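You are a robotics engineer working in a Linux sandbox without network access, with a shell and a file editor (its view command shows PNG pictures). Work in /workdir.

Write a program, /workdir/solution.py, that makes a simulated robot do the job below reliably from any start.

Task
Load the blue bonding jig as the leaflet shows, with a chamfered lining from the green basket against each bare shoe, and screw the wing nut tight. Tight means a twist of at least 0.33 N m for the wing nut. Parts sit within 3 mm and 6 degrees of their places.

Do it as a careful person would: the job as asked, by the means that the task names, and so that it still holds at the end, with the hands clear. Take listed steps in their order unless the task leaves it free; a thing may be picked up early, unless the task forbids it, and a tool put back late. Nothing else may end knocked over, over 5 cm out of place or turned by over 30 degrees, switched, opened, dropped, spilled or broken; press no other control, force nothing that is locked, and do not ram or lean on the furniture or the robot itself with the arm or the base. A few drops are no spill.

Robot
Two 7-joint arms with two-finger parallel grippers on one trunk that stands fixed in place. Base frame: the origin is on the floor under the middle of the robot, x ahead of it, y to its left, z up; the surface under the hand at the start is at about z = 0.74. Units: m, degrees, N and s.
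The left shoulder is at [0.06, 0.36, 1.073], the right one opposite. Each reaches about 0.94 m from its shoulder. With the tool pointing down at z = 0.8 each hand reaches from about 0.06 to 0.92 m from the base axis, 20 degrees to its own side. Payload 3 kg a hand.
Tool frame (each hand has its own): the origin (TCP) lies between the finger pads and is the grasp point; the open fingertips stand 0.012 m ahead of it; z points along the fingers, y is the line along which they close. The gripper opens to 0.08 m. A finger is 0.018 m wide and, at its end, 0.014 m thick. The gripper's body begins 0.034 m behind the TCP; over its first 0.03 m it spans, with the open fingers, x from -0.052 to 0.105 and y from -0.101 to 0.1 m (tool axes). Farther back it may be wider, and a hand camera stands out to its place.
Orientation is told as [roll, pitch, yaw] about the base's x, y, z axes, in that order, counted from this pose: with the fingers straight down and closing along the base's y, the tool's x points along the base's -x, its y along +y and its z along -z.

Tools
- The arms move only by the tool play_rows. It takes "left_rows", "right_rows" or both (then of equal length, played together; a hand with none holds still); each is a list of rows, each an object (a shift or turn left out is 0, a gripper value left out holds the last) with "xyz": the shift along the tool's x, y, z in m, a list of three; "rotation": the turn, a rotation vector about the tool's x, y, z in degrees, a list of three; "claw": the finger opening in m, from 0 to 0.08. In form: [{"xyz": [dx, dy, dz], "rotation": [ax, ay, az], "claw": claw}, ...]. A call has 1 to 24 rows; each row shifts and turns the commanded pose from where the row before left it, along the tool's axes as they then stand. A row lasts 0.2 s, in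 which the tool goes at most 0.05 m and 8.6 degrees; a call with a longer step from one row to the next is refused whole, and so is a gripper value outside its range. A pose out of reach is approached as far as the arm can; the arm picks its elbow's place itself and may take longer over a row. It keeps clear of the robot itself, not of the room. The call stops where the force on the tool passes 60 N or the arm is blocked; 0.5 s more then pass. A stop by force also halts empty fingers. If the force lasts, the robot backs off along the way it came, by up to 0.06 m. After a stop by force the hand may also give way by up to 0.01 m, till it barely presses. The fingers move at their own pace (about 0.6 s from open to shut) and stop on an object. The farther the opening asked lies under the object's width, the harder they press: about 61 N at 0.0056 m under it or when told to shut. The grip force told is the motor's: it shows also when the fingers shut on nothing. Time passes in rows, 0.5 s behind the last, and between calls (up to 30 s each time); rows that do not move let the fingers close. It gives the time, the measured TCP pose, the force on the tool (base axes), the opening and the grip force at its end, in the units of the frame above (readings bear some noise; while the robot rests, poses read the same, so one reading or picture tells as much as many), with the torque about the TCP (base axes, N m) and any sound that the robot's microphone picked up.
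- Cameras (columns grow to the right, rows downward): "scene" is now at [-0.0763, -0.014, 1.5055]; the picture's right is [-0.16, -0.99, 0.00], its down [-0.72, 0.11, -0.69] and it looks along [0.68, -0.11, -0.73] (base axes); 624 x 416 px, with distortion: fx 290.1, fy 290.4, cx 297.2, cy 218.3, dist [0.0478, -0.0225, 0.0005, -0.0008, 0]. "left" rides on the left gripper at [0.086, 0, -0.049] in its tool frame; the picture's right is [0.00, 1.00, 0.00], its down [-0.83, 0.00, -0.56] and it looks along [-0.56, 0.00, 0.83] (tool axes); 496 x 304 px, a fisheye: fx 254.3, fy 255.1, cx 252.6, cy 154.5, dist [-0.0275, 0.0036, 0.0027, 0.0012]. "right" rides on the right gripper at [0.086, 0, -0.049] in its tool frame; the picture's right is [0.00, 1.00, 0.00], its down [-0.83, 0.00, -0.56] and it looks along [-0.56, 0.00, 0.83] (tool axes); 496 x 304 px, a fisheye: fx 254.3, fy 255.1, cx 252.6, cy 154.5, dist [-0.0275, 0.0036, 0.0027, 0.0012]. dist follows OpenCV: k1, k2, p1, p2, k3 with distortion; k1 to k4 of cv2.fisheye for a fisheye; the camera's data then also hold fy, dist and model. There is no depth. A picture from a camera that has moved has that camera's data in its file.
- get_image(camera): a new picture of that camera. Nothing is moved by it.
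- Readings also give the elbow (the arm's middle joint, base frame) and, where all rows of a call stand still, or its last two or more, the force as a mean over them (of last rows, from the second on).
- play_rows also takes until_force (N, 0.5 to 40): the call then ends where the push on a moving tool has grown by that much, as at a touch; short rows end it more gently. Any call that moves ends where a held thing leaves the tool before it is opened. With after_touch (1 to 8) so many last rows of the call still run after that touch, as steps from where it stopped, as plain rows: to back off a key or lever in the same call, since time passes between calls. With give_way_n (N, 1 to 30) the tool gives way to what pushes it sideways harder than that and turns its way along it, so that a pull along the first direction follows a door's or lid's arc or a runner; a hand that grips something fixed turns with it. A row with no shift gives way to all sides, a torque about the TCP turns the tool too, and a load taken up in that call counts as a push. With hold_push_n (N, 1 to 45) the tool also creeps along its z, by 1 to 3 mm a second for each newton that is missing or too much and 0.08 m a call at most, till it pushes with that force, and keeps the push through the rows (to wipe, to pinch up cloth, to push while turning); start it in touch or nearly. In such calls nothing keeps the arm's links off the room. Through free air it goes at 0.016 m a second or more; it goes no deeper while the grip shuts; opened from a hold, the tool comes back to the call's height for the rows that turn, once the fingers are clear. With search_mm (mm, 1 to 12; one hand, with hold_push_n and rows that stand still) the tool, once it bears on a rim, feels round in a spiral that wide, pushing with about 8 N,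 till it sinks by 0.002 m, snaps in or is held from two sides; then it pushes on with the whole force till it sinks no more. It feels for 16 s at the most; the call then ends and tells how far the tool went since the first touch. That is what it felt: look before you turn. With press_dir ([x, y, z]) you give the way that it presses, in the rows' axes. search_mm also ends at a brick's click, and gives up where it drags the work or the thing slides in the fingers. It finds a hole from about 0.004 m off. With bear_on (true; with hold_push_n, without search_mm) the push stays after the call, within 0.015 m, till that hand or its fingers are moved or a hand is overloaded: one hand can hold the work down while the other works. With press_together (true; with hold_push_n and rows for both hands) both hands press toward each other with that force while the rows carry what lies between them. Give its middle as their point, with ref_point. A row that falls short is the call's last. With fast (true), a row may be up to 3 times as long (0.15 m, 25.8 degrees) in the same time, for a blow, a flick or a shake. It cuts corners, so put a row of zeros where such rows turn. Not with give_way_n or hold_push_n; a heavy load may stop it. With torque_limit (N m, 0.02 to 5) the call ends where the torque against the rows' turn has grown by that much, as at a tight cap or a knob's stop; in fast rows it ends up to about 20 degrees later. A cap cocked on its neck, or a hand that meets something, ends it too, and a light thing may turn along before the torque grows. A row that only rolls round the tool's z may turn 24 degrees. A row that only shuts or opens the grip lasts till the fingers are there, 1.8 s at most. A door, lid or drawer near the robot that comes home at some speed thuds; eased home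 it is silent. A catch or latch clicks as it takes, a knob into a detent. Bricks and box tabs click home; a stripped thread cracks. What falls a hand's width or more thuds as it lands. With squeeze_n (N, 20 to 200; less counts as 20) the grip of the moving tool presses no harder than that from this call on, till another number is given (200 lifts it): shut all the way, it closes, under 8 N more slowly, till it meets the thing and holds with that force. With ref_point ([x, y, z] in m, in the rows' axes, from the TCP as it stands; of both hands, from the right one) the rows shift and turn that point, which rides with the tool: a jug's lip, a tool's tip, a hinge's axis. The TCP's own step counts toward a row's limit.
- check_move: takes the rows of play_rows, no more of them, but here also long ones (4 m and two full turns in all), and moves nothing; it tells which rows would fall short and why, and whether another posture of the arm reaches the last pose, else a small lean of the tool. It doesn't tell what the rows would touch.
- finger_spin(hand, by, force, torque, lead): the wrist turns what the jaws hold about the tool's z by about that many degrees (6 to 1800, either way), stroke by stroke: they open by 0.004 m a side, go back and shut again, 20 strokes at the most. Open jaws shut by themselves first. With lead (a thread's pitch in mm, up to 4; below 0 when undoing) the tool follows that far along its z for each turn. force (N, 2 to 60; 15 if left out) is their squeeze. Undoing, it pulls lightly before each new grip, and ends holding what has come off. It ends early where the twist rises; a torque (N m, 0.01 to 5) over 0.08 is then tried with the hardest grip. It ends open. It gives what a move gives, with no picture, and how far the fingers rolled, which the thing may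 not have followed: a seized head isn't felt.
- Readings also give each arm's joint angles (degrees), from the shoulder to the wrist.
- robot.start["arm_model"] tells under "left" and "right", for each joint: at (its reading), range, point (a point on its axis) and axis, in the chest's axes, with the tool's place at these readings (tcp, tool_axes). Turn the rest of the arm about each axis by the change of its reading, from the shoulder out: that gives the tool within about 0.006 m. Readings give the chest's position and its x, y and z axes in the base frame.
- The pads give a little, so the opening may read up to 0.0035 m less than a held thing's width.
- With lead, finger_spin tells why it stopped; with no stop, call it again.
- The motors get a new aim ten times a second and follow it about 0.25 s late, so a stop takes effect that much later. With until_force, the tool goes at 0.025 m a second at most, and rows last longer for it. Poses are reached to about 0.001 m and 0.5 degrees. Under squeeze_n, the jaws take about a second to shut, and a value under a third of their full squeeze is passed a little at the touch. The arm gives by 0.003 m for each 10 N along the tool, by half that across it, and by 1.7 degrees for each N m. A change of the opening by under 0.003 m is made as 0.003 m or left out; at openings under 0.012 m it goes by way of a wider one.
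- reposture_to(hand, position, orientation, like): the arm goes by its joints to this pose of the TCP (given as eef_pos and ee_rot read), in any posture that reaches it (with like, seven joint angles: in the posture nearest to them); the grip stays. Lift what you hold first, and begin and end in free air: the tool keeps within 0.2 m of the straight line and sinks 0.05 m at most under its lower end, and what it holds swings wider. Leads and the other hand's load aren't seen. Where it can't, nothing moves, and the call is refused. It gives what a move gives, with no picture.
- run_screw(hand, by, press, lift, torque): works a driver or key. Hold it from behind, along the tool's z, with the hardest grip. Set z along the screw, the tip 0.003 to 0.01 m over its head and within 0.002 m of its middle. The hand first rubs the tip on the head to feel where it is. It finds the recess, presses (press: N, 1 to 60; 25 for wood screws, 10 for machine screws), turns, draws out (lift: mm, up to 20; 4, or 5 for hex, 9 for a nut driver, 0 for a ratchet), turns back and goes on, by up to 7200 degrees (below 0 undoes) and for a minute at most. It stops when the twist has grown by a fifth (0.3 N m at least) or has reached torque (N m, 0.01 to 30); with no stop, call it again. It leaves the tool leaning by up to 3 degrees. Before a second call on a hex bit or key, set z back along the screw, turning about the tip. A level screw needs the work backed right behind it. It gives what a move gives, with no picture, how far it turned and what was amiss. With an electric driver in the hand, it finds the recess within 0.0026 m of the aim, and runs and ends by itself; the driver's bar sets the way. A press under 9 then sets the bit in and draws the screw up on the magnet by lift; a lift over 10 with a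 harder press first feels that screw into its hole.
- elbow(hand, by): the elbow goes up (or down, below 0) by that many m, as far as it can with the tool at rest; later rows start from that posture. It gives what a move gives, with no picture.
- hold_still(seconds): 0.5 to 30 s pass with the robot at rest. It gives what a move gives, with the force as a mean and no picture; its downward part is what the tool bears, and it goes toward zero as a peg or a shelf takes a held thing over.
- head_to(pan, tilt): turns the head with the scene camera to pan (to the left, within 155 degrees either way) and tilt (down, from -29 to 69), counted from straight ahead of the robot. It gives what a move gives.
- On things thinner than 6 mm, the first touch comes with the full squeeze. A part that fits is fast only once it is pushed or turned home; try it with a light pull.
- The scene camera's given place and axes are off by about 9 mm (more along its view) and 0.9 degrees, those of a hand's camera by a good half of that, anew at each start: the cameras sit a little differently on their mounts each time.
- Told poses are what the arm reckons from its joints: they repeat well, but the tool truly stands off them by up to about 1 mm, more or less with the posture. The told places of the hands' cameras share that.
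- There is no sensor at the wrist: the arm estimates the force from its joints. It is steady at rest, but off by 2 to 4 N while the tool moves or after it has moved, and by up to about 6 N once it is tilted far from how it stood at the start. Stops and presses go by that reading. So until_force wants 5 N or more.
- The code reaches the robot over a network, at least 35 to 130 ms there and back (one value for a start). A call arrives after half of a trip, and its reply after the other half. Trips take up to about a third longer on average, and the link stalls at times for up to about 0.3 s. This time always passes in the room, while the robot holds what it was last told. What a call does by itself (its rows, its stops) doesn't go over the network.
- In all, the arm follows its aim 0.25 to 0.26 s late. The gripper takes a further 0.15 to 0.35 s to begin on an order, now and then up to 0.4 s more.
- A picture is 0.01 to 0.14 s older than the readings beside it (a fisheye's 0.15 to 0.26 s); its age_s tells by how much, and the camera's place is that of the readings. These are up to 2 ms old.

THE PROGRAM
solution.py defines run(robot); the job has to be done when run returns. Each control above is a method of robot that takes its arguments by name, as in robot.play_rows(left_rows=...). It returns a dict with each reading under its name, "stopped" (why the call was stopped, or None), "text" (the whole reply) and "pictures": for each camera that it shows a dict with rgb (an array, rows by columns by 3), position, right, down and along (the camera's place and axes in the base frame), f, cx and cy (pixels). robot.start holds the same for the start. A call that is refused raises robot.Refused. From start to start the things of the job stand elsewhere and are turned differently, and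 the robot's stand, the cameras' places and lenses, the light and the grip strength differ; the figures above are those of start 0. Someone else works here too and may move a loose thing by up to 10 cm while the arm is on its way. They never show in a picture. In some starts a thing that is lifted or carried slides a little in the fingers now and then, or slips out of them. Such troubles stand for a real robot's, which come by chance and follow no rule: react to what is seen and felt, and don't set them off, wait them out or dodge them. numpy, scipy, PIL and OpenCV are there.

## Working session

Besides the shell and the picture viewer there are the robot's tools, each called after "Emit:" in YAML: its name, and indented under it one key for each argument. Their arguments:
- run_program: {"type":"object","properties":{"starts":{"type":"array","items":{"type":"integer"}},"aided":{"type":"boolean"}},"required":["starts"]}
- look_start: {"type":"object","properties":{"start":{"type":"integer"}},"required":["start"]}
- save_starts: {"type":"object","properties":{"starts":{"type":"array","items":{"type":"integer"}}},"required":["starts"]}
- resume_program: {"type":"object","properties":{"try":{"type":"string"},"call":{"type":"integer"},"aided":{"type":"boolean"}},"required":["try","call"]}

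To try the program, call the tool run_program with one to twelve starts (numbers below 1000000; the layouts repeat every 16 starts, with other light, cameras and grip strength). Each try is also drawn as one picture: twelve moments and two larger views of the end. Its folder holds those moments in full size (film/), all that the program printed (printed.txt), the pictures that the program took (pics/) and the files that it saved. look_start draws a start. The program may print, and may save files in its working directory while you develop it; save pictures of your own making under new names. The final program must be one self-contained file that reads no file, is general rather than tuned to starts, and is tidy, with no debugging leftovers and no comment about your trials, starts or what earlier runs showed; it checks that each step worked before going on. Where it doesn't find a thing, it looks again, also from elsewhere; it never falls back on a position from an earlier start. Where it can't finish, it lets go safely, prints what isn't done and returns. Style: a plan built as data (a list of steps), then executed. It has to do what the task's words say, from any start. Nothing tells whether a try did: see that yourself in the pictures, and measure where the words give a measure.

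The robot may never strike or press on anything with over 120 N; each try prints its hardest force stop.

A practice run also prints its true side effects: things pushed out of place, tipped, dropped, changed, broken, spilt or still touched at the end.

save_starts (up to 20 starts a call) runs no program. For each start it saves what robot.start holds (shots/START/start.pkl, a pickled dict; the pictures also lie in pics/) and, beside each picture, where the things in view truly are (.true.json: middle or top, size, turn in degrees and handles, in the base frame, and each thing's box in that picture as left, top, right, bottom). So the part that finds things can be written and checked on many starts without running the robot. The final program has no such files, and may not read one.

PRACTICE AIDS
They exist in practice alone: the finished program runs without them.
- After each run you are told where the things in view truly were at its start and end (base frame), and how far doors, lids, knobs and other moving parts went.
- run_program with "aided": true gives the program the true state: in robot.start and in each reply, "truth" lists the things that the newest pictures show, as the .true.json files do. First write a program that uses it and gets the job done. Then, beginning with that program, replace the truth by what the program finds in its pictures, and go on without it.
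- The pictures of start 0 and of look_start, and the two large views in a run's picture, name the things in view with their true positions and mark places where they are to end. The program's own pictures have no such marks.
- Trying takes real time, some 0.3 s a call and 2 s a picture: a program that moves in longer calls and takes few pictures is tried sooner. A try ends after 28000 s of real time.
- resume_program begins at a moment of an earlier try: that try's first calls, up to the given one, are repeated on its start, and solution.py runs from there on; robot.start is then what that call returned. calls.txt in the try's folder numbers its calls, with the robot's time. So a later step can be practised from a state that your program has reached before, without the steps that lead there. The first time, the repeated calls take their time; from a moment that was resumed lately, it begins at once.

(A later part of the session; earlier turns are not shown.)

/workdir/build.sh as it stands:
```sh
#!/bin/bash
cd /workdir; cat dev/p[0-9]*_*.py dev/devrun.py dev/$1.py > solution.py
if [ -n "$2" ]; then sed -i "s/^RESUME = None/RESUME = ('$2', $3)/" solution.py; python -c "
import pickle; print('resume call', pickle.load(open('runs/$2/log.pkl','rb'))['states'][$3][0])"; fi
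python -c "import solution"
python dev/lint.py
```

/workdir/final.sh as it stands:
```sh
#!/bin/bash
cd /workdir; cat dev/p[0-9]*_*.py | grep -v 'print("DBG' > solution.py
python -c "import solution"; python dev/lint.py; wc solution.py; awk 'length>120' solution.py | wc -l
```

Emit:
run_program:
  starts: [82,83]

```text
start 82: the program ran to its end; ended at 378 s after 203 calls; force stops 0; side effects: none; picture: runs/052_start82/film.png
truly, at the start (base frame, m): clamp ring middle [0.646, -0.173, 0.745], turned 104.0 degrees; spreader cone middle [0.644, 0.066, 0.751], turned -162.0 degrees; chamfered lining middle [0.406, 0.206, 0.751], turned 2.0 degrees; bare clutch shoe middle [0.527, -0.061, 0.748], turned 97.0 degrees; chamfered lining middle [0.459, 0.224, 0.751], turned 9.0 degrees; bare clutch shoe middle [0.393, -0.075, 0.748], turned -7.0 degrees; chamfered lining middle [0.515, 0.221, 0.751], turned 16.0 degrees; bare clutch shoe middle [0.524, -0.235, 0.748], turned -74.0 degrees; thick washer middle [0.363, 0.049, 0.752], turned 83.0 degrees; wing nut middle [0.697, -0.052, 0.749], turned -56.0 degrees; green basket middle [0.462, 0.219, 0.776], turned 8.0 degrees; washer rest middle [0.363, 0.049, 0.744], turned -97.0 degrees; leaflet middle [0.84, 0.146, 0.871], turned -91.0 degrees; red-taped bundle middle [0.545, -0.304, 0.748], turned -96.0 degrees
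truly, at the end (base frame, m): clamp ring middle [0.522, 0.043, 0.759], turned 127.0 degrees; spreader cone middle [0.644, 0.066, 0.751], turned -162.0 degrees; chamfered lining middle [0.475, 0.039, 0.762], turned -174.0 degrees; bare clutch shoe middle [0.534, 0.073, 0.762], turned 65.0 degrees; chamfered lining middle [0.541, 0.087, 0.762], turned 68.0 degrees; bare clutch shoe middle [0.489, 0.04, 0.762], turned -175.0 degrees; chamfered lining middle [0.548, 0.005, 0.762], turned -55.0 degrees; bare clutch shoe middle [0.54, 0.017, 0.762], turned -55.0 degrees; thick washer middle [0.363, 0.049, 0.752], turned 83.0 degrees; wing nut middle [0.697, -0.052, 0.749], turned -56.0 degrees; brown mailer front wall middle [0.445, -0.607, 0.739], turned to 0.0 degrees (shut 90.0, open 0.0); brown mailer right front ear middle [0.458, -0.725, 0.739], turned to -0.0 degrees (shut 90.0, open 0.0); brown mailer left front ear middle [0.435, -0.488, 0.739], turned to -0.0 degrees (shut 90.0, open 0.0); brown mailer middle [0.532, -0.598, 0.739], turned -84.0 degrees; brown mailer right outer wall middle [0.544, -0.723, 0.739], turned to 0.0 degrees (shut 90.0, open 0.0); brown mailer right wall top middle [0.547, -0.754, 0.739], turned to 0.0 degrees (shut 90.0, open 0.0)
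truly, parts that move: brown mailer front wall turns from 90 (shut) to 0 (open) degrees: 0 at the start, 0 to 0 on the way, 0 at the end; brown mailer right front ear turns from 90 (shut) to 0 (open) degrees: -0 at the start, -0 to -0 on the way, -0 at the end; brown mailer left front ear turns from 90 (shut) to 0 (open) degrees: -0 at the start, -0 to -0 on the way, -0 at the end; brown mailer right outer wall turns from 90 (shut) to 0 (open) degrees: 0 at the start, 0 to 0 on the way, 0 at the end; brown mailer right wall top turns from 90 (shut) to 0 (open) degrees: 0 at the start, 0 to 0 on the way, 0 at the end; brown mailer left inner wall turns from 90 (shut) to 0 (open) degrees: 0 at the start, 0 to 0 on the way, 0 at the end; brown mailer left wall top turns from 90 (shut) to 0 (open) degrees: 0 at the start, 0 to 0 on the way, 0 at the end; brown mailer left outer wall turns from 90 (shut) to 0 (open) degrees: 0 at the start, 0 to 0 on the way, 0 at the end
Trouble: the lining is not on its seat.
Trouble: the lining is not on its seat.
ALL DONE

start 83: the program ran to its end; ended at 360 s after 193 calls; force stops 0; side effects: none; picture: runs/052_start83/film.png
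truly, at the start (base frame, m): clamp ring middle [0.567, -0.208, 0.748], turned 20.0 degrees; spreader cone middle [0.651, 0.012, 0.754], turned 90.0 degrees; chamfered lining middle [0.494, 0.207, 0.754], turned -22.0 degrees; bare clutch shoe middle [0.37, -0.127, 0.751], turned -116.0 degrees; chamfered lining middle [0.549, 0.201, 0.754], turned -15.0 degrees; bare clutch shoe middle [0.424, -0.226, 0.751], turned -96.0 degrees; chamfered lining middle [0.599, 0.176, 0.754], turned -8.0 degrees; bare clutch shoe middle [0.33, -0.221, 0.751], turned -162.0 degrees; thick washer middle [0.341, 0.021, 0.755], turned 89.0 degrees; wing nut middle [0.695, -0.064, 0.752], turned 39.0 degrees; green basket middle [0.549, 0.196, 0.779], turned -16.0 degrees; red-taped bundle middle [0.496, -0.36, 0.751], turned 79.0 degrees; washer rest middle [0.341, 0.021, 0.747], turned -91.0 degrees; leaflet middle [0.851, 0.004, 0.873], turned -87.0 degrees; blue-taped bundle middle [0.618, -0.41, 0.751], turned -99.0 degrees
truly, at the end (base frame, m): clamp ring middle [0.502, -0.008, 0.762], turned 37.0 degrees; spreader cone middle [0.651, 0.012, 0.754], turned 90.0 degrees; chamfered lining middle [0.455, -0.009, 0.765], turned -179.0 degrees; bare clutch shoe middle [0.519, -0.036, 0.765], turned -59.0 degrees; chamfered lining middle [0.526, 0.033, 0.765], turned 60.0 degrees; bare clutch shoe middle [0.471, -0.008, 0.765], turned -179.0 degrees; chamfered lining middle [0.526, -0.049, 0.765], turned -61.0 degrees; bare clutch shoe middle [0.518, 0.021, 0.765], turned 61.0 degrees; thick washer middle [0.341, 0.021, 0.755], turned 89.0 degrees; wing nut middle [0.695, -0.064, 0.752], turned 39.0 degrees; brown mailer front wall middle [0.372, -0.649, 0.742], turned to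 0.0 degrees (shut 90.0, open 0.0); brown mailer right front ear middle [0.374, -0.768, 0.742], turned to -0.0 degrees (shut 90.0, open 0.0); brown mailer left front ear middle [0.371, -0.53, 0.742], turned to -0.0 degrees (shut 90.0, open 0.0); brown mailer middle [0.459, -0.648, 0.742], turned -89.0 degrees; brown mailer right outer wall middle [0.46, -0.773, 0.742], turned to 0.0 degrees (shut 90.0, open 0.0); brown mailer left outer wall middle [0.457, -0.523, 0.742], turned to 0.0 degrees (shut 90.0, open 0.0)
truly, parts that move: brown mailer front wall turns from 90 (shut) to 0 (open) degrees: 0 at the start, 0 to 0 on the way, 0 at the end; brown mailer right front ear turns from 90 (shut) to 0 (open) degrees: -0 at the start, -0 to -0 on the way, -0 at the end; brown mailer left front ear turns from 90 (shut) to 0 (open) degrees: -0 at the start, -0 to -0 on the way, -0 at the end; brown mailer right outer wall turns from 90 (shut) to 0 (open) degrees: 0 at the start, 0 to 0 on the way, 0 at the end; brown mailer left outer wall turns from 90 (shut) to 0 (open) degrees: 0 at the start, 0 to 0 on the way, 0 at the end; brown mailer left inner wall turns from 90 (shut) to 0 (open) degrees: 0 at the start, 0 to 0 on the way, 0 at the end; brown mailer left wall top turns from 90 (shut) to 0 (open) degrees: 0 at the start, 0 to 0 on the way, 0 at the end
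Trouble: the lining is not on its seat.
ALL DONE
```

```bash
cd /workdir; for s in 82 83; do grep "shove\|seated lining\|Trouble" runs/052_start$s/dbg.txt | cut -c1-130; done; mkdir -p bak/g; cp dev/p*_*.py bak/g/; ./final.sh; awk 'length>120' solution.py; ./build.sh t3
```

```text
DBG seated lining 0.85 [ 0.38  0.23 -0.94 -0.09  0.14  1.14] 1.6468227260294153 1.1567668070643613
DBG seated lining 0.88 [ 0.36 -0.67 -0.15 -0.86 -0.15  1.05] 0.4829516164838323 1.3709448624470801
DBG seated lining 0.79 [ 1.35 -0.04  6.22 -5.14  0.69 -3.37] 6.232450001186049 6.198577065944937
DBG seated lining 0.87 [ 0.33 -1.82  6.86 -8.29  2.99 -3.2 ] 5.587596623965556 9.449531445648349
DBG seated lining 0.76 [ 1.06 -2.07  5.09 -6.55  1.96 -2.83] 5.096820070504206 7.435588953158796
Trouble: the lining is not on its seat.
DBG shove lining right False [-10.49 -17.03   0.  ] [0. 0.] [483.23  85.87 784.43] (103.36201921668261, array([ 0., -0.,  0.]))
DBG shoved [-0.15 -0.54 -0.03] [ 0.6 -0.7  0.9] 0.0
DBG seated lining 0.91 [-1.28 -0.76  0.58  0.5   0.81  0.32] 1.2829243023582468 1.0055878116036645
DBG seated lining 0.9 [-1.06 -0.6   0.19  0.09 -0.03  0.5 ] 1.1030669032370486 0.5134945342635256
DBG seated lining 0.82 [1.01 0.52 6.2  6.76 0.59 4.92] 6.918339409070684 8.393009197702447
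DBG seated lining 0.82 [0.76 0.9  6.06 7.02 1.12 5.07] 6.695165288037982 8.762454123595411
DBG seated lining 0.79 [0.35 1.78 4.84 7.76 0.76 4.25] 5.96592611841026 8.893800783453042
Trouble: the lining is not on its seat.
DBG shove lining right False [ -5.25 -19.3   -0.  ] [0. 0.] [575.88  42.56 784.43] (89.78245176576563, array([-0., -0.,  0.]))
DBG shoved [-0.08 -0.51 -0.43] [ 0.9 -0.1  2. ] 0.0
DBG seated lining 0.91 [-0.68 -0.22  0.58 -0.03 -0.41 -0.35] 1.291766719894794 0.5386393399001996
DBG seated lining 0.88 [-0.9   0.01 -0.5  -0.19 -0.94 -0.56] 1.183525924878965 1.1044379559412227
DBG seated lining 0.91 [-0.34 -0.07 -1.15 -0.23 -0.89 -0.07] 0.64526599647495 0.9255690274118249
DBG seated lining 0.91 [-0.63 -0.75  0.44 -0.58  0.    0.11] 0.9478301815488248 0.5920474553088491
DBG seated lining 0.92 [-0.78  0.1   0.18 -0.01  0.51  0.41] 0.8598499826220284 0.6571511946528837
DBG seated lining 0.95 [-0.32  0.7   0.52 -0.02 -0.58  0.52] 1.574087459421476 0.7806259859315418
DBG seated lining 0.87 [-2.29  4.12 -1.43  7.11  0.37  4.8 ] 7.485658279091051 8.59192036297736
DBG seated lining 0.88 [1.82 0.56 5.71 6.87 1.86 5.67] 6.380587010718259 9.160417726930651
DBG seated lining 0.89 [1.32 0.61 6.72 7.07 3.26 5.44] 6.115437883979837 9.606686984484906
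Trouble: the lining is not on its seat.
DBG shove lining right False [ -6.49 -18.92  -0.  ] [0. 0.] [555.99 -14.6  786.68] (86.06923499385884, array([-0., -0.,  0.]))
DBG shoved [ 0.5  -0.1  -0.18] [-0.5  0.4 -1.2] 0.0
DBG seated lining 0.98 [-0.22 -0.23  0.58 -0.66  0.08 -0.87] 1.0123691616522799 1.1004689459415797
DBG seated lining 0.95 [-0.34 -0.13  0.37 -0.47  0.05 -0.98] 0.9903602985025831 1.0883330088934484
unused {'WING'}
  2201  14105 115743 solution.py
0
unused {'WING'}
```

Emit:
run_program:
  starts: [84,85,86,87,88,89,90,91]

```text
start 84: the program ran to its end; ended at 530 s after 282 calls; force stops 0; side effects: none; picture: runs/053_start84/film.png
truly, at the start (base frame, m): clamp ring middle [0.589, -0.168, 0.754], turned 118.0 degrees; spreader cone middle [0.65, 0.078, 0.76], turned -5.0 degrees; chamfered lining middle [0.376, 0.181, 0.76], turned 2.0 degrees; bare clutch shoe middle [0.355, -0.101, 0.757], turned 179.0 degrees; chamfered lining middle [0.429, 0.199, 0.76], turned 9.0 degrees; bare clutch shoe middle [0.459, -0.229, 0.757], turned -89.0 degrees; chamfered lining middle [0.485, 0.196, 0.76], turned 16.0 degrees; bare clutch shoe middle [0.36, -0.214, 0.757], turned 109.0 degrees; thick washer middle [0.436, -0.111, 0.761], turned 94.0 degrees; wing nut middle [0.667, -0.038, 0.759], turned -4.0 degrees; green basket middle [0.431, 0.194, 0.785], turned 8.0 degrees; blue-taped bundle middle [0.63, -0.372, 0.757], turned -94.0 degrees; red-taped bundle middle [0.505, -0.328, 0.757], turned -96.0 degrees; washer rest middle [0.436, -0.111, 0.753], turned -86.0 degrees; leaflet middle [0.828, 0.109, 0.88], turned -79.0 degrees; brown mailer left lid wing middle [0.656, -0.497, 0.748], turned to 0.0 degrees (shut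 90.0, open 0.0)
truly, at the end (base frame, m): clamp ring middle [0.483, 0.02, 0.768], turned 139.0 degrees; spreader cone middle [0.483, 0.019, 0.781], turned -60.0 degrees; chamfered lining middle [0.437, 0.016, 0.771], turned -176.0 degrees; bare clutch shoe middle [0.451, 0.017, 0.771], turned -175.0 degrees; chamfered lining middle [0.504, 0.063, 0.771], turned 65.0 degrees; bare clutch shoe middle [0.502, -0.006, 0.771], turned -54.0 degrees; chamfered lining middle [0.51, -0.018, 0.771], turned -55.0 degrees; bare clutch shoe middle [0.497, 0.049, 0.771], turned 65.0 degrees; thick washer middle [0.482, 0.02, 0.796], turned 99.0 degrees; wing nut middle [0.483, 0.02, 0.809], turned 166.0 degrees; brown mailer front wall middle [0.404, -0.63, 0.748], turned to 0.0 degrees (shut 90.0, open 0.0); brown mailer right front ear middle [0.416, -0.749, 0.748], turned to -0.0 degrees (shut 90.0, open 0.0); brown mailer left front ear middle [0.394, -0.511, 0.748], turned to -0.0 degrees (shut 90.0, open 0.0); brown mailer middle [0.49, -0.622, 0.748], turned -85.0 degrees; brown mailer right outer wall middle [0.502, -0.746, 0.748], turned to 0.0 degrees (shut 90.0, open 0.0); brown mailer right wall top middle [0.505, -0.778, 0.748], turned to 0.0 degrees (shut 90.0, open 0.0)
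truly, parts that move: brown mailer left lid wing turns from 90 (shut) to 0 (open) degrees: 0 at the start, 0 to 0 on the way, 0 at the end; brown mailer front wall turns from 90 (shut) to 0 (open) degrees: 0 at the start, 0 to 0 on the way, 0 at the end; brown mailer right front ear turns from 90 (shut) to 0 (open) degrees: -0 at the start, -0 to -0 on the way, -0 at the end; brown mailer left front ear turns from 90 (shut) to 0 (open) degrees: -0 at the start, -0 to -0 on the way, -0 at the end; brown mailer right outer wall turns from 90 (shut) to 0 (open) degrees: 0 at the start, 0 to 0 on the way, 0 at the end; brown mailer right wall top turns from 90 (shut) to 0 (open) degrees: 0 at the start, 0 to 0 on the way, 0 at the end; brown mailer left inner wall turns from 90 (shut) to 0 (open) degrees: 0 at the start, 0 to 0 on the way, 0 at the end; brown mailer left wall top turns from 90 (shut) to 0 (open) degrees: 0 at the start, 0 to 0 on the way, 0 at the end
ALL DONE

start 85: the program ran to its end; ended at 578 s after 310 calls; force stops 0; side effects: none; picture: runs/053_start85/film.png
truly, at the start (base frame, m): clamp ring middle [0.711, -0.201, 0.752], turned 86.0 degrees; spreader cone middle [0.575, -0.163, 0.758], turned -96.0 degrees; chamfered lining middle [0.506, 0.184, 0.758], turned -4.0 degrees; bare clutch shoe middle [0.45, -0.087, 0.755], turned 121.0 degrees; chamfered lining middle [0.561, 0.196, 0.758], turned 3.0 degrees; bare clutch shoe middle [0.45, -0.169, 0.755], turned -60.0 degrees; chamfered lining middle [0.616, 0.188, 0.758], turned 10.0 degrees; bare clutch shoe middle [0.476, -0.27, 0.755], turned 147.0 degrees; thick washer middle [0.422, -0.005, 0.759], turned 111.0 degrees; wing nut middle [0.667, 0.021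, 0.756], turned -47.0 degrees; green basket middle [0.563, 0.191, 0.783], turned 2.0 degrees; washer rest middle [0.422, -0.005, 0.751], turned -69.0 degrees; red-taped bundle middle [0.601, -0.333, 0.755], turned 85.0 degrees; blue-taped bundle middle [0.727, -0.371, 0.755], turned -93.0 degrees
truly, at the end (base frame, m): clamp ring middle [0.573, 0.019, 0.766], turned 102.0 degrees; spreader cone middle [0.574, 0.018, 0.779], turned -74.0 degrees; chamfered lining middle [0.528, 0.014, 0.769], turned -174.0 degrees; bare clutch shoe middle [0.587, 0.049, 0.769], turned 66.0 degrees; chamfered lining middle [0.593, 0.062, 0.769], turned 65.0 degrees; bare clutch shoe middle [0.592, -0.008, 0.769], turned -53.0 degrees; chamfered lining middle [0.602, -0.019, 0.769], turned -52.0 degrees; bare clutch shoe middle [0.542, 0.015, 0.769], turned -174.0 degrees; thick washer middle [0.572, 0.019, 0.794], turned 101.0 degrees; wing nut middle [0.573, 0.019, 0.807], turned 169.0 degrees; brown mailer front wall middle [0.505, -0.632, 0.746], turned to 0.0 degrees (shut 90.0, open 0.0); brown mailer right front ear middle [0.519, -0.751, 0.746], turned to -0.0 degrees (shut 90.0, open 0.0); brown mailer left front ear middle [0.493, -0.514, 0.746], turned to -0.0 degrees (shut 90.0, open 0.0); brown mailer middle [0.591, -0.623, 0.746], turned -84.0 degrees
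truly, parts that move: brown mailer front wall turns from 90 (shut) to 0 (open) degrees: 0 at the start, 0 to 0 on the way, 0 at the end; brown mailer right front ear turns from 90 (shut) to 0 (open) degrees: -0 at the start, -0 to -0 on the way, -0 at the end; brown mailer left front ear turns from 90 (shut) to 0 (open) degrees: -0 at the start, -0 to -0 on the way, -0 at the end; brown mailer left inner wall turns from 90 (shut) to 0 (open) degrees: 0 at the start, 0 to 0 on the way, 0 at the end; brown mailer left wall top turns from 90 (shut) to 0 (open) degrees: 0 at the start, 0 to 0 on the way, 0 at the end; brown mailer left outer wall turns from 90 (shut) to 0 (open) degrees: 0 at the start, 0 to 0 on the way, 0 at the end; brown mailer left back ear turns from 90 (shut) to 0 (open) degrees: 0 at the start, 0 to 0 on the way, 0 at the end
ALL DONE

start 86: the program ran to its end; ended at 612 s after 317 calls; force stops 0; side effects: none; picture: runs/053_start86/film.png
truly, at the start (base frame, m): clamp ring middle [0.879, -0.066, 0.741], turned 138.0 degrees; spreader cone middle [0.696, 0.144, 0.747], turned 25.0 degrees; chamfered lining middle [0.478, 0.174, 0.747], turned 42.0 degrees; bare clutch shoe middle [0.672, -0.178, 0.744], turned -41.0 degrees; chamfered lining middle [0.507, 0.221, 0.747], turned 49.0 degrees; bare clutch shoe middle [0.768, -0.123, 0.744], turned 40.0 degrees; chamfered lining middle [0.552, 0.255, 0.747], turned 56.0 degrees; bare clutch shoe middle [0.805, -0.298, 0.744], turned 115.0 degrees; thick washer middle [0.516, -0.043, 0.748], turned 161.0 degrees; wing nut middle [0.854, 0.048, 0.745], turned -112.0 degrees; green basket middle [0.512, 0.219, 0.772], turned 48.0 degrees; washer rest middle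 [0.516, -0.043, 0.74], turned -19.0 degrees
truly, at the end (base frame, m): clamp ring middle [0.658, 0.016, 0.755], turned 100.0 degrees; spreader cone middle [0.658, 0.016, 0.768], turned 12.0 degrees; chamfered lining middle [0.626, -0.017, 0.757], turned -135.0 degrees; bare clutch shoe middle [0.691, 0.009, 0.758], turned -13.0 degrees; chamfered lining middle [0.645, 0.061, 0.757], turned 106.0 degrees; bare clutch shoe middle [0.637, -0.007, 0.758], turned -133.0 degrees; chamfered lining middle [0.704, 0.005, 0.757], turned -15.0 degrees; bare clutch shoe middle [0.649, 0.047, 0.758], turned 107.0 degrees; thick washer middle [0.658, 0.016, 0.782], turned 100.0 degrees; wing nut middle [0.658, 0.016, 0.796], turned -25.0 degrees; door lever middle [0.579, 0.812, 1.014], turned to -0.0 degrees (shut 0.0, open 40.0); door middle [0.368, 1.009, 0.993], turned to 0.0 degrees (shut 0.0, open 100.0)
truly, parts that move: door lever turns from 0 (shut) to 40 (open) degrees: -0 at the start, -0 to -0 on the way, -0 at the end; door turns from 0 (shut) to 100 (open) degrees: 0 at the start, 0 to 0 on the way, 0 at the end; brown mailer left inner wall turns from 90 (shut) to 0 (open) degrees: 0 at the start, 0 to 0 on the way, 0 at the end; brown mailer left wall top turns from 90 (shut) to 0 (open) degrees: 0 at the start, 0 to 0 on the way, 0 at the end; brown mailer left front ear turns from 90 (shut) to 0 (open) degrees: -0 at the start, -0 to -0 on the way, -0 at the end; brown mailer left outer wall turns from 90 (shut) to 0 (open) degrees: 0 at the start, 0 to 0 on the way, 0 at the end; brown mailer left back ear turns from 90 (shut) to 0 (open) degrees: 0 at the start, 0 to 0 on the way, 0 at the end; brown mailer left lid wing turns from 90 (shut) to 0 (open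) degrees: 0 at the start, 0 to 0 on the way, 0 at the end
ALL DONE

start 87: the program ran to its end; ended at 589 s after 318 calls; force stops 0; side effects: none; picture: runs/053_start87/film.png
truly, at the start (base frame, m): clamp ring middle [0.817, -0.136, 0.739], turned 133.0 degrees; spreader cone middle [0.751, 0.139, 0.745], turned -49.0 degrees; chamfered lining middle [0.457, 0.086, 0.745], turned 48.0 degrees; bare clutch shoe middle [0.62, -0.201, 0.742], turned 69.0 degrees; chamfered lining middle [0.482, 0.137, 0.745], turned 55.0 degrees; bare clutch shoe middle [0.683, -0.173, 0.742], turned 49.0 degrees; chamfered lining middle [0.522, 0.175, 0.745], turned 62.0 degrees; bare clutch shoe middle [0.69, -0.278, 0.742], turned -175.0 degrees; thick washer middle [0.524, -0.101, 0.746], turned 155.0 degrees; wing nut middle [0.752, 0.002, 0.743], turned 146.0 degrees; green basket middle [0.487, 0.135, 0.77], turned 54.0 degrees; washer rest middle [0.524, -0.101, 0.738], turned -25.0 degrees; leaflet middle [0.918, 0.208, 0.865], turned -40.0 degrees
truly, at the end (base frame, m): clamp ring middle [0.646, -0.017, 0.753], turned 149.0 degrees; spreader cone middle [0.646, -0.017, 0.766], turned -47.0 degrees; chamfered lining middle [0.613, -0.051, 0.756], turned -134.0 degrees; bare clutch shoe middle [0.637, 0.014, 0.756], turned 106.0 degrees; chamfered lining middle [0.632, 0.028, 0.756], turned 107.0 degrees; bare clutch shoe middle [0.677, -0.024, 0.756], turned -14.0 degrees; chamfered lining middle [0.692, -0.027, 0.756], turned -12.0 degrees; bare clutch shoe middle [0.624, -0.04, 0.756], turned -133.0 degrees; thick washer middle [0.646, -0.016, 0.781], turned 96.0 degrees; wing nut middle [0.646, -0.017, 0.794], turned -20.0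 degrees; door middle [0.367, 0.979, 0.991], turned to 0.0 degrees (shut 0.0, open 100.0)
truly, parts that move: door turns from 0 (shut) to 100 (open) degrees: 0 at the start, 0 to 0 on the way, 0 at the end; door lever turns from 0 (shut) to 40 (open) degrees: -0 at the start, -0 to -0 on the way, -0 at the end; brown mailer left inner wall turns from 90 (shut) to 0 (open) degrees: 0 at the start, 0 to 0 on the way, 0 at the end; brown mailer left wall top turns from 90 (shut) to 0 (open) degrees: 0 at the start, 0 to 0 on the way, 0 at the end; brown mailer left front ear turns from 90 (shut) to 0 (open) degrees: -0 at the start, -0 to -0 on the way, -0 at the end
ALL DONE

start 88: the program ran to its end; ended at 542 s after 294 calls; force stops 0; side effects: none; picture: runs/053_start88/film.png
truly, at the start (base frame, m): clamp ring middle [0.798, -0.065, 0.75], turned 128.0 degrees; spreader cone middle [0.657, 0.085, 0.756], turned 135.0 degrees; chamfered lining middle [0.435, 0.091, 0.756], turned 40.0 degrees; bare clutch shoe middle [0.592, -0.189, 0.753], turned 94.0 degrees; chamfered lining middle [0.466, 0.137, 0.756], turned 47.0 degrees; bare clutch shoe middle [0.781, -0.218, 0.753], turned -46.0 degrees; chamfered lining middle [0.512, 0.169, 0.756], turned 54.0 degrees; bare clutch shoe middle [0.669, -0.246, 0.753], turned -101.0 degrees; thick washer middle [0.516, -0.065, 0.757], turned 131.0 degrees; wing nut middle [0.731, 0.041, 0.755], turned 124.0 degrees; green basket middle [0.471, 0.135, 0.781], turned 46.0 degrees; washer rest middle [0.516, -0.065, 0.749], turned -49.0 degrees; leaflet middle [0.8, 0.264, 0.876], turned -38.0 degrees; red-taped bundle middle [0.855, -0.293, 0.753], turned -58.0 degrees
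truly, at the end (base frame, m): clamp ring middle [0.623, -0.034, 0.764], turned 143.0 degrees; spreader cone middle [0.622, -0.034, 0.777], turned 58.0 degrees; chamfered lining middle [0.589, -0.066, 0.767], turned -136.0 degrees; bare clutch shoe middle [0.614, -0.002, 0.767], turned 103.0 degrees; chamfered lining middle [0.611, 0.011, 0.767], turned 103.0 degrees; bare clutch shoe middle [0.653, -0.043, 0.767], turned -16.0 degrees; chamfered lining middle [0.667, -0.046, 0.767], turned -16.0 degrees; bare clutch shoe middle [0.599, -0.056, 0.767], turned -136.0 degrees; thick washer middle [0.622, -0.034, 0.792], turned 117.0 degrees; wing nut middle [0.622, -0.034, 0.806], turned 157.0 degrees; door lever middle [0.59, 0.765, 1.024], turned to -0.0 degrees (shut 0.0, open 40.0); door middle [0.391, 0.974, 1.002], turned to 0.0 degrees (shut 0.0, open 100.0)
truly, parts that move: door lever turns from 0 (shut) to 40 (open) degrees: -0 at the start, -0 to -0 on the way, -0 at the end; door turns from 0 (shut) to 100 (open) degrees: 0 at the start, 0 to 0 on the way, 0 at the end; brown mailer left inner wall turns from 90 (shut) to 0 (open) degrees: 0 at the start, 0 to 0 on the way, 0 at the end; brown mailer left wall top turns from 90 (shut) to 0 (open) degrees: 0 at the start, 0 to 0 on the way, 0 at the end; brown mailer left outer wall turns from 90 (shut) to 0 (open) degrees: 0 at the start, 0 to 0 on the way, 0 at the end; brown mailer left back ear turns from 90 (shut) to 0 (open) degrees: 0 at the start, 0 to 0 on the way, 0 at the end
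ALL DONE

start 89: the program ran to its end; ended at 513 s after 287 calls; force stops 0; side effects: none; picture: runs/053_start89/film.png
truly, at the start (base frame, m): clamp ring middle [0.625, -0.583, 0.745], turned 74.0 degrees; spreader cone middle [0.666, -0.336, 0.751], turned -5.0 degrees; chamfered lining middle [0.487, -0.189, 0.751], turned 0.0 degrees; bare clutch shoe middle [0.377, -0.491, 0.748], turned 173.0 degrees; chamfered lining middle [0.541, -0.173, 0.751], turned 7.0 degrees; bare clutch shoe middle [0.474, -0.528, 0.748], turned -84.0 degrees; chamfered lining middle [0.596, -0.177, 0.751], turned 14.0 degrees; bare clutch shoe middle [0.447, -0.622, 0.748], turned -43.0 degrees; thick washer middle [0.41, -0.39, 0.752], turned 112.0 degrees; wing nut middle [0.663, -0.467, 0.749], turned -176.0 degrees; green basket middle [0.543, -0.178, 0.776], turned 6.0 degrees; washer rest middle [0.41, -0.39, 0.744], turned -68.0 degrees; red-taped bundle middle [0.549, -0.737, 0.748], turned -97.0 degrees; brown mailer left inner wall middle [0.515, -0.844, 0.739], turned to 0.0 degrees (shut 90.0, open 0.0)
truly, at the end (base frame, m): clamp ring middle [0.529, -0.389, 0.759], turned 94.0 degrees; spreader cone middle [0.53, -0.389, 0.772], turned -46.0 degrees; chamfered lining middle [0.483, -0.393, 0.762], turned -175.0 degrees; bare clutch shoe middle [0.497, -0.391, 0.762], turned -175.0 degrees; chamfered lining middle [0.549, -0.345, 0.762], turned 65.0 degrees; bare clutch shoe middle [0.548, -0.415, 0.762], turned -55.0 degrees; chamfered lining middle [0.556, -0.427, 0.762], turned -55.0 degrees; bare clutch shoe middle [0.543, -0.359, 0.762], turned 65.0 degrees; thick washer middle [0.53, -0.389, 0.787], turned 26.0 degrees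; wing nut middle [0.53, -0.388, 0.8], turned -49.0 degrees; red-taped bundle middle [0.549, -0.737, 0.748], turned -97.0 degrees; brown mailer left inner wall middle [0.515, -0.844, 0.739], turned to 0.0 degrees (shut 90.0, open 0.0); washer rest middle [0.41, -0.39, 0.744], turned -68.0 degrees
truly, parts that move: brown mailer left inner wall turns from 90 (shut) to 0 (open) degrees: 0 at the start, 0 to 0 on the way, 0 at the end; brown mailer left front ear turns from 90 (shut) to 0 (open) degrees: -0 at the start, -0 to -0 on the way, -0 at the end; brown mailer left wall top turns from 90 (shut) to 0 (open) degrees: 0 at the start, 0 to 0 on the way, 0 at the end; brown mailer left outer wall turns from 90 (shut) to 0 (open) degrees: 0 at the start, 0 to 0 on the way, 0 at the end; brown mailer left back ear turns from 90 (shut) to 0 (open) degrees: 0 at the start, 0 to 0 on the way, 0 at the end; brown mailer left lid wing turns from 90 (shut) to 0 (open) degrees: 0 at the start, 0 to 0 on the way, 0 at the end
Trouble: the lining has moved.
ALL DONE

start 90: the program ran to its end; ended at 738 s after 373 calls; force stops 0; side effects: none; picture: runs/053_start90/film.png
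truly, at the start (base frame, m): clamp ring middle [0.836, 0.004, 0.754], turned 121.0 degrees; spreader cone middle [0.695, 0.203, 0.761], turned 85.0 degrees; chamfered lining middle [0.472, 0.215, 0.76], turned 39.0 degrees; bare clutch shoe middle [0.531, 0.042, 0.757], turned 138.0 degrees; chamfered lining middle [0.504, 0.261, 0.76], turned 46.0 degrees; bare clutch shoe middle [0.683, -0.037, 0.757], turned -51.0 degrees; chamfered lining middle [0.55, 0.293, 0.76], turned 53.0 degrees; bare clutch shoe middle [0.753, -0.161, 0.757], turned 33.0 degrees; thick washer middle [0.567, -0.012, 0.761], turned 126.0 degrees; wing nut middle [0.768, 0.114, 0.759], turned -40.0 degrees; washer rest middle [0.567, -0.012, 0.753], turned -54.0 degrees; green basket middle [0.508, 0.259, 0.785], turned 45.0 degrees
truly, at the end (base frame, m): clamp ring middle [0.656, 0.1, 0.768], turned 93.0 degrees; spreader cone middle [0.657, 0.1, 0.781], turned 72.0 degrees; chamfered lining middle [0.624, 0.066, 0.771], turned -133.0 degrees; bare clutch shoe middle [0.688, 0.093, 0.771], turned -13.0 degrees; chamfered lining middle [0.643, 0.146, 0.771], turned 107.0 degrees; bare clutch shoe middle [0.634, 0.077, 0.771], turned -133.0 degrees; chamfered lining middle [0.703, 0.088, 0.771], turned -16.0 degrees; bare clutch shoe middle [0.647, 0.131, 0.771], turned 107.0 degrees; thick washer middle [0.656, 0.099, 0.796], turned 127.0 degrees; wing nut middle [0.656, 0.1, 0.809], turned -13.0 degrees; door lever middle [0.577, 0.896, 1.028], turned to -0.0 degrees (shut 0.0, open 40.0); door middle [0.367, 1.093, 1.006], turned to 0.0 degrees (shut 0.0, open 100.0)
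truly, parts that move: door lever turns from 0 (shut) to 40 (open) degrees: -0 at the start, -0 to -0 on the way, -0 at the end; door turns from 0 (shut) to 100 (open) degrees: 0 at the start, 0 to 0 on the way, 0 at the end; brown mailer left inner wall turns from 90 (shut) to 0 (open) degrees: 0 at the start, 0 to 0 on the way, 0 at the end; brown mailer left wall top turns from 90 (shut) to 0 (open) degrees: 0 at the start, 0 to 0 on the way, 0 at the end; brown mailer left outer wall turns from 90 (shut) to 0 (open) degrees: 0 at the start, 0 to 0 on the way, 0 at the end; brown mailer left front ear turns from 90 (shut) to 0 (open) degrees: -0 at the start, -0 to -0 on the way, -0 at the end; brown mailer left back ear turns from 90 (shut) to 0 (open) degrees: 0 at the start, 0 to 0 on the way, 0 at the end
ALL DONE

start 91: the program ran to its end; ended at 519 s after 289 calls; force stops 0; side effects: none; picture: runs/053_start91/film.png
truly, at the start (base frame, m): clamp ring middle [0.775, -0.111, 0.738], turned 28.0 degrees; spreader cone middle [0.656, 0.119, 0.744], turned -133.0 degrees; chamfered lining middle [0.382, 0.129, 0.744], turned 30.0 degrees; bare clutch shoe middle [0.594, -0.13, 0.741], turned 67.0 degrees; chamfered lining middle [0.42, 0.17, 0.744], turned 37.0 degrees; bare clutch shoe middle [0.667, -0.199, 0.741], turned 37.0 degrees; chamfered lining middle [0.471, 0.194, 0.744], turned 44.0 degrees; bare clutch shoe middle [0.689, -0.339, 0.741], turned -129.0 degrees; thick washer middle [0.444, -0.034, 0.745], turned 160.0 degrees; wing nut middle [0.664, -0.065, 0.742], turned 30.0 degrees; green basket middle [0.425, 0.167, 0.769], turned 36.0 degrees; leaflet middle [0.858, 0.169, 0.864], turned -50.0 degrees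; red-taped bundle middle [0.793, -0.265, 0.741], turned 117.0 degrees; washer rest middle [0.444, -0.034, 0.737], turned -20.0 degrees
truly, at the end (base frame, m): clamp ring middle [0.582, 0.017, 0.752], turned 51.0 degrees; spreader cone middle [0.583, 0.018, 0.765], turned -64.0 degrees; chamfered lining middle [0.627, 0.0, 0.755], turned -23.0 degrees; bare clutch shoe middle [0.578, 0.049, 0.755], turned 99.0 degrees; chamfered lining middle [0.576, 0.064, 0.755], turned 99.0 degrees; bare clutch shoe middle [0.612, 0.006, 0.755], turned -22.0 degrees; chamfered lining middle [0.545, -0.011, 0.755], turned -142.0 degrees; bare clutch shoe middle [0.557, -0.003, 0.755], turned -141.0 degrees; thick washer middle [0.583, 0.017, 0.78], turned 106.0 degrees; wing nut middle [0.582, 0.017, 0.793], turned 148.0 degrees; door middle [0.442, 1.042, 0.99], turned to 0.0 degrees (shut 0.0, open 100.0)
truly, parts that move: door turns from 0 (shut) to 100 (open) degrees: 0 at the start, 0 to 0 on the way, 0 at the end; door lever turns from 0 (shut) to 40 (open) degrees: -0 at the start, -0 to -0 on the way, -0 at the end; brown mailer left inner wall turns from 90 (shut) to 0 (open) degrees: 0 at the start, 0 to 0 on the way, 0 at the end; brown mailer left wall top turns from 90 (shut) to 0 (open) degrees: 0 at the start, 0 to 0 on the way, 0 at the end; brown mailer left front ear turns from 90 (shut) to 0 (open) degrees: -0 at the start, -0 to -0 on the way, -0 at the end; brown mailer left outer wall turns from 90 (shut) to 0 (open) degrees: 0 at the start, 0 to 0 on the way, 0 at the end; brown mailer left back ear turns from 90 (shut) to 0 (open) degrees: 0 at the start, 0 to 0 on the way, 0 at the end
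ALL DONE
```

```bash
cd /workdir; for s in 84 86 88 90; do grep "DBG stroke\|DBG tight" runs/053_start$s/dbg.txt | tail -4 | cut -c1-130; done; cat runs/05[13]_*/dbg.txt | grep "^   \[.*\] \[" | sed 's/^   \[[0-9]*\]//' | sed 's/[0-9.]\+/N/g' | sort | uniq -c | sort -rn | cut -c1-200 | head; grep -B6 -A6 Trouble runs/053_start89/dbg.txt | cut -c1-150; cat dev/p0_doc.py dev/p9_run.py
```

```text
DBG stroke 2.2 180 [-1.3  2.2 -0.3] [ 0.08  0.28 -0.04] 18.3
DBG stroke 1.5 59 [0.5 1.  0.2] [ 0.07  0.02 -0.26] 19.7
DBG stroke 1.2 2 [-0.1  0.6  0.8] [0.02 0.06 0.08] 19.7
DBG tight 0.8 [  0.34   0.02   0.44  -0.5   -0.75 159.76] 0.5163465720839535
DBG stroke 0.7 32 [ 1.3  3.4 -0.3] [-0.11 -0.15 -0.3 ] 18.3
DBG stroke 0.6 29 [-0.3  2.1 -0.2] [ 0.14 -0.45 -0.09] 19.5
DBG stroke 0.4 2 [ 2.4  1.9 -1.1] [ 0.16 -0.01 -0.08] 19.6
DBG tight 0.85 [ -0.14  -0.03   0.48  -0.64  -0.29 107.44] 0.5421443869067043
DBG stroke 1.4 180 [ 1.7  0.4 -0.5] [0.04 0.31 0.34] 18.2
DBG stroke 0.7 45 [-0.8 -0.3 -0.3] [ 0.21 -0.01  0.26] 19.4
DBG stroke 0.5 13 [ 0.6 -0.6  0.7] [0.04 0.4  0.21] 19.8
DBG tight 0.86 [ -0.04   0.09   0.4   -0.84  -0.71 112.63] 0.4636510975578643
DBG stroke 1.5 180 [-0.9 -1.7  0.6] [0.03 0.07 0.03] 18.4
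DBG stroke 0.8 47 [0.  0.6 2.1] [ 0.33 -0.2   0.1 ] 19.6
DBG stroke 0.6 8 [-1.4 -0.6  3. ] [ 0.19 -0.08  0.36] 19.6
DBG tight 0.85 [ -0.13   0.19   0.46   0.04  -0.65 120.4 ] 0.5013676472388933
== step 8 stand the third lining between a shoe and the ring call 135 cpu 48
DBG choose right [51.7   0.   11.63] 22 lean 0 0 15 6
   [138] picture
DBG again lining 1.73 [ 0.46  0.71  0.03 -0.    0.   -0.14]
   [140] picture
DBG close 0.35 347 [-0.39  0.33 -0.01  0.   -0.   -0.6 ]
Trouble: the lining has moved.
   [145] picture
DBG survey [ 0.54 -0.18  0.74] [('spreader cone', 1.45), ('washer', 2.06), ('wing nut', 1.31)]
   [147] picture
   [149] picture
   [151] picture
DBG fallen 1.85 [ 530. -148.  752.] 1; 1.84 [ 530. -148.  751.] 1; 1.73 [ 530. -147.  751.] 1;
"""Load the bonding jig: three shoes, the clamp ring, three linings, the spreader cone, the washer and the wing nut.

PLAN lists the steps and Job carries them out. Things are found by laying the edges of solid models on the edges in the
hand cameras' pictures. A part is looked at again before the grip, measured in the fingers, and checked on its seat;
one that has moved or fallen is searched for and taken anew.

Poses and points are in metres in the base frame; dimensions, margins and short ways are in mm; angles in degrees.
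"""


def run(robot):
    job, steps = Job(robot), list(PLAN)
    while steps and job.carry_out(*steps[0][1:]):
        print(f"Done: {steps.pop(0)[0]}.")
    job.withdraw()
    for words, *_ in steps:
        print(f"Not done: {words}.")
```

View /workdir/runs/053_start90/film.png

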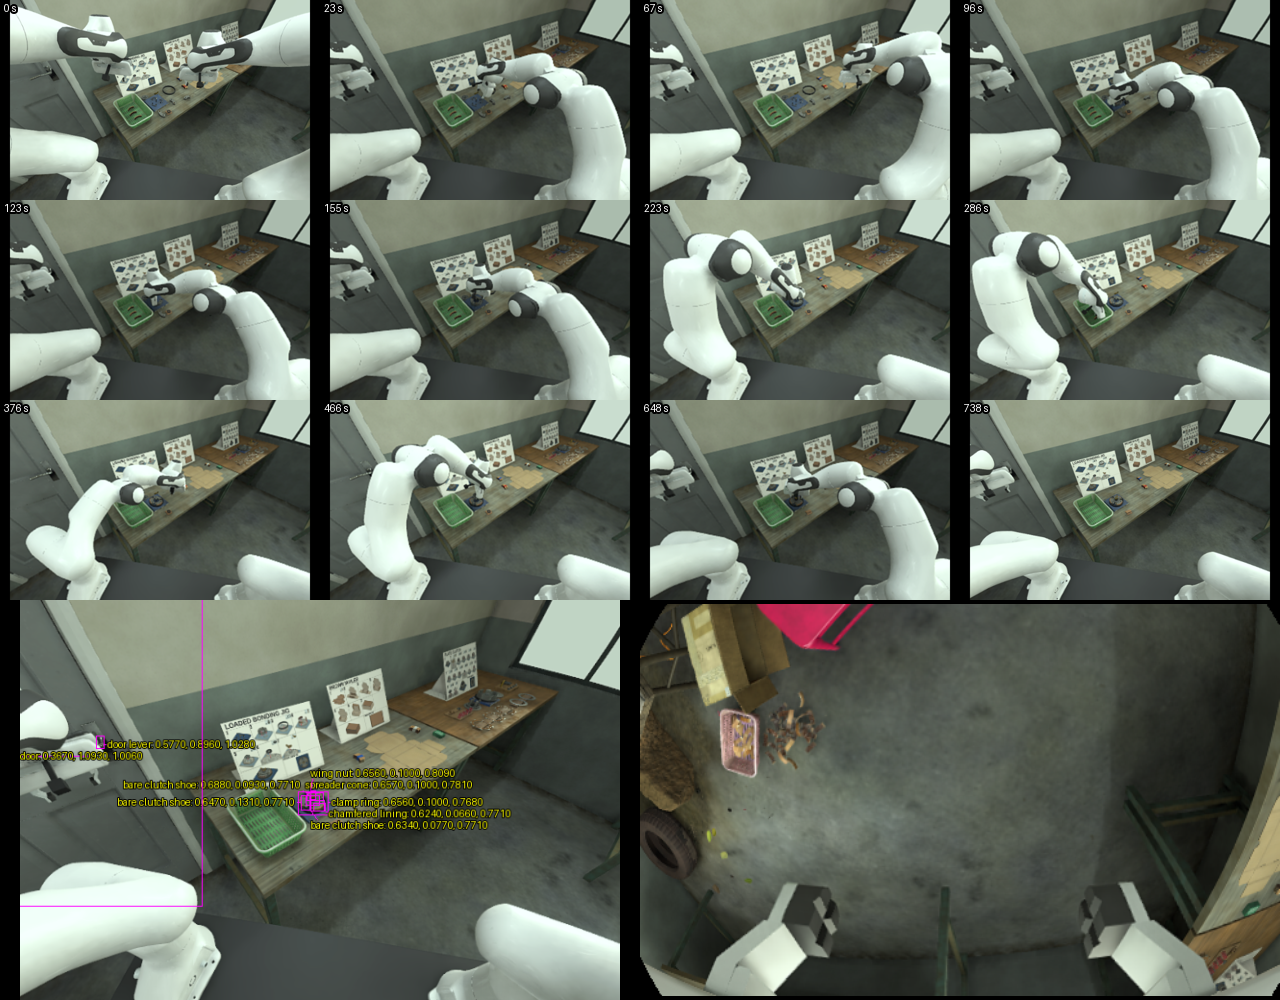

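```bash
cd /workdir; ./final.sh; grep -n "#" solution.py | grep -v "# ------" | cut -c1-170; grep -n "print(\|open(\|pickle\|DBG\|import " solution.py; python -m pyflakes solution.py 2>&1 | head
```

```text
unused {'WING'}
  2201  14105 115743 solution.py
0
620:        self.borne = borne[borne.any((1, 2))]       # where a part's lowest point can be without hanging in the air
952:    pose: np.ndarray                # the tool's pose in the part's frame
953:    width: float                    # the opening with the part between the pads
954:    opening: float                  # the opening before the grip
986:    period: int                     # it looks the same after this turn; 0 if it is round
987:    hues: list                      # the ranges of yellowness and redness of each of its colours
988:    tint: tuple                     # weights of the tints in which it stands out from the ground
989:    grips: tuple = ()               # holds with which it can be put on the jig
990:    other_grips: tuple = ()         # holds with which it can only be moved to a better place
991:    entry: float = 0.0              # the height over its seat at which it can first touch the jig
992:    fall: float = 0.0               # the greatest height over its seat at which it may be let go
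993:    floors: tuple = (0,)            # the heights over the table at which it is looked for
994:    lookalikes: tuple = ()          # changes of its pose after which it looks nearly the same
995:    perches: tuple = ()             # the turns with which it can be caught over its seat
996:    rests: tuple = ()               # the tilts at which it can lie after a fall, other than upright
997:    tilts: tuple = ()               # the tilts at which it is set down to right it, the better ones first
1020:    tumbled: bool = False           # its height and tilt are not known from the floor that it stands on
1132:JAMMED, TIGHT = 0.5, 1.25           # N m as the arm reads it, which may be some 0.5 N m off
1192:    place: tuple                # where their lowest point meets it
1194:    drags: bool = False         # they press on it from above, rather than against its side
1206:        self.ground = []            # places that are known to be on the table
1207:        self.tilted = []            # the poses other than upright at which the part in work has been set down
1208:        self.astray = None          # a part that has left its known place, where it was last seen or felt
1209:        self.homes = {}             # where the basket and the washer's rest stood before anything was pushed
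1321:            if not (arched and abs(part.pose[:3, 1] @ by) > 0.7 * SHOVE * MM):      # the fingers would ride up its back
1455:        rank = lambda p: p.quality + 0.45 * (p.kind is CONES)        # the cone's top looks like the washer
1577:        self.failures = []          # ways that ended in trouble
1578:        self.pushes = []            # pushes that have been made
1579:        self.troubles = Trouble, robot.Refused, ValueError, IndexError      # the last two: a fit with nothing to go by
1735:            if missing() and yaw == 0:      # a doubtful sighting may stand in the missing part's place
9:import itertools
10:from contextlib import suppress
11:from dataclasses import dataclass, replace
12:from functools import cache
14:import cv2
15:import numpy as np
16:from scipy.ndimage import maximum_filter, uniform_filter1d
17:from scipy.optimize import least_squares
18:from scipy.spatial import cKDTree
19:from scipy.spatial.transform import Rotation
2176:                print(f"Trouble: {trouble}.")
2192:                print(f"Trouble: {trouble}.")
2198:        print(f"Done: {steps.pop(0)[0]}.")
2201:        print(f"Not done: {words}.")
python3.13: No module named pyflakes
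```

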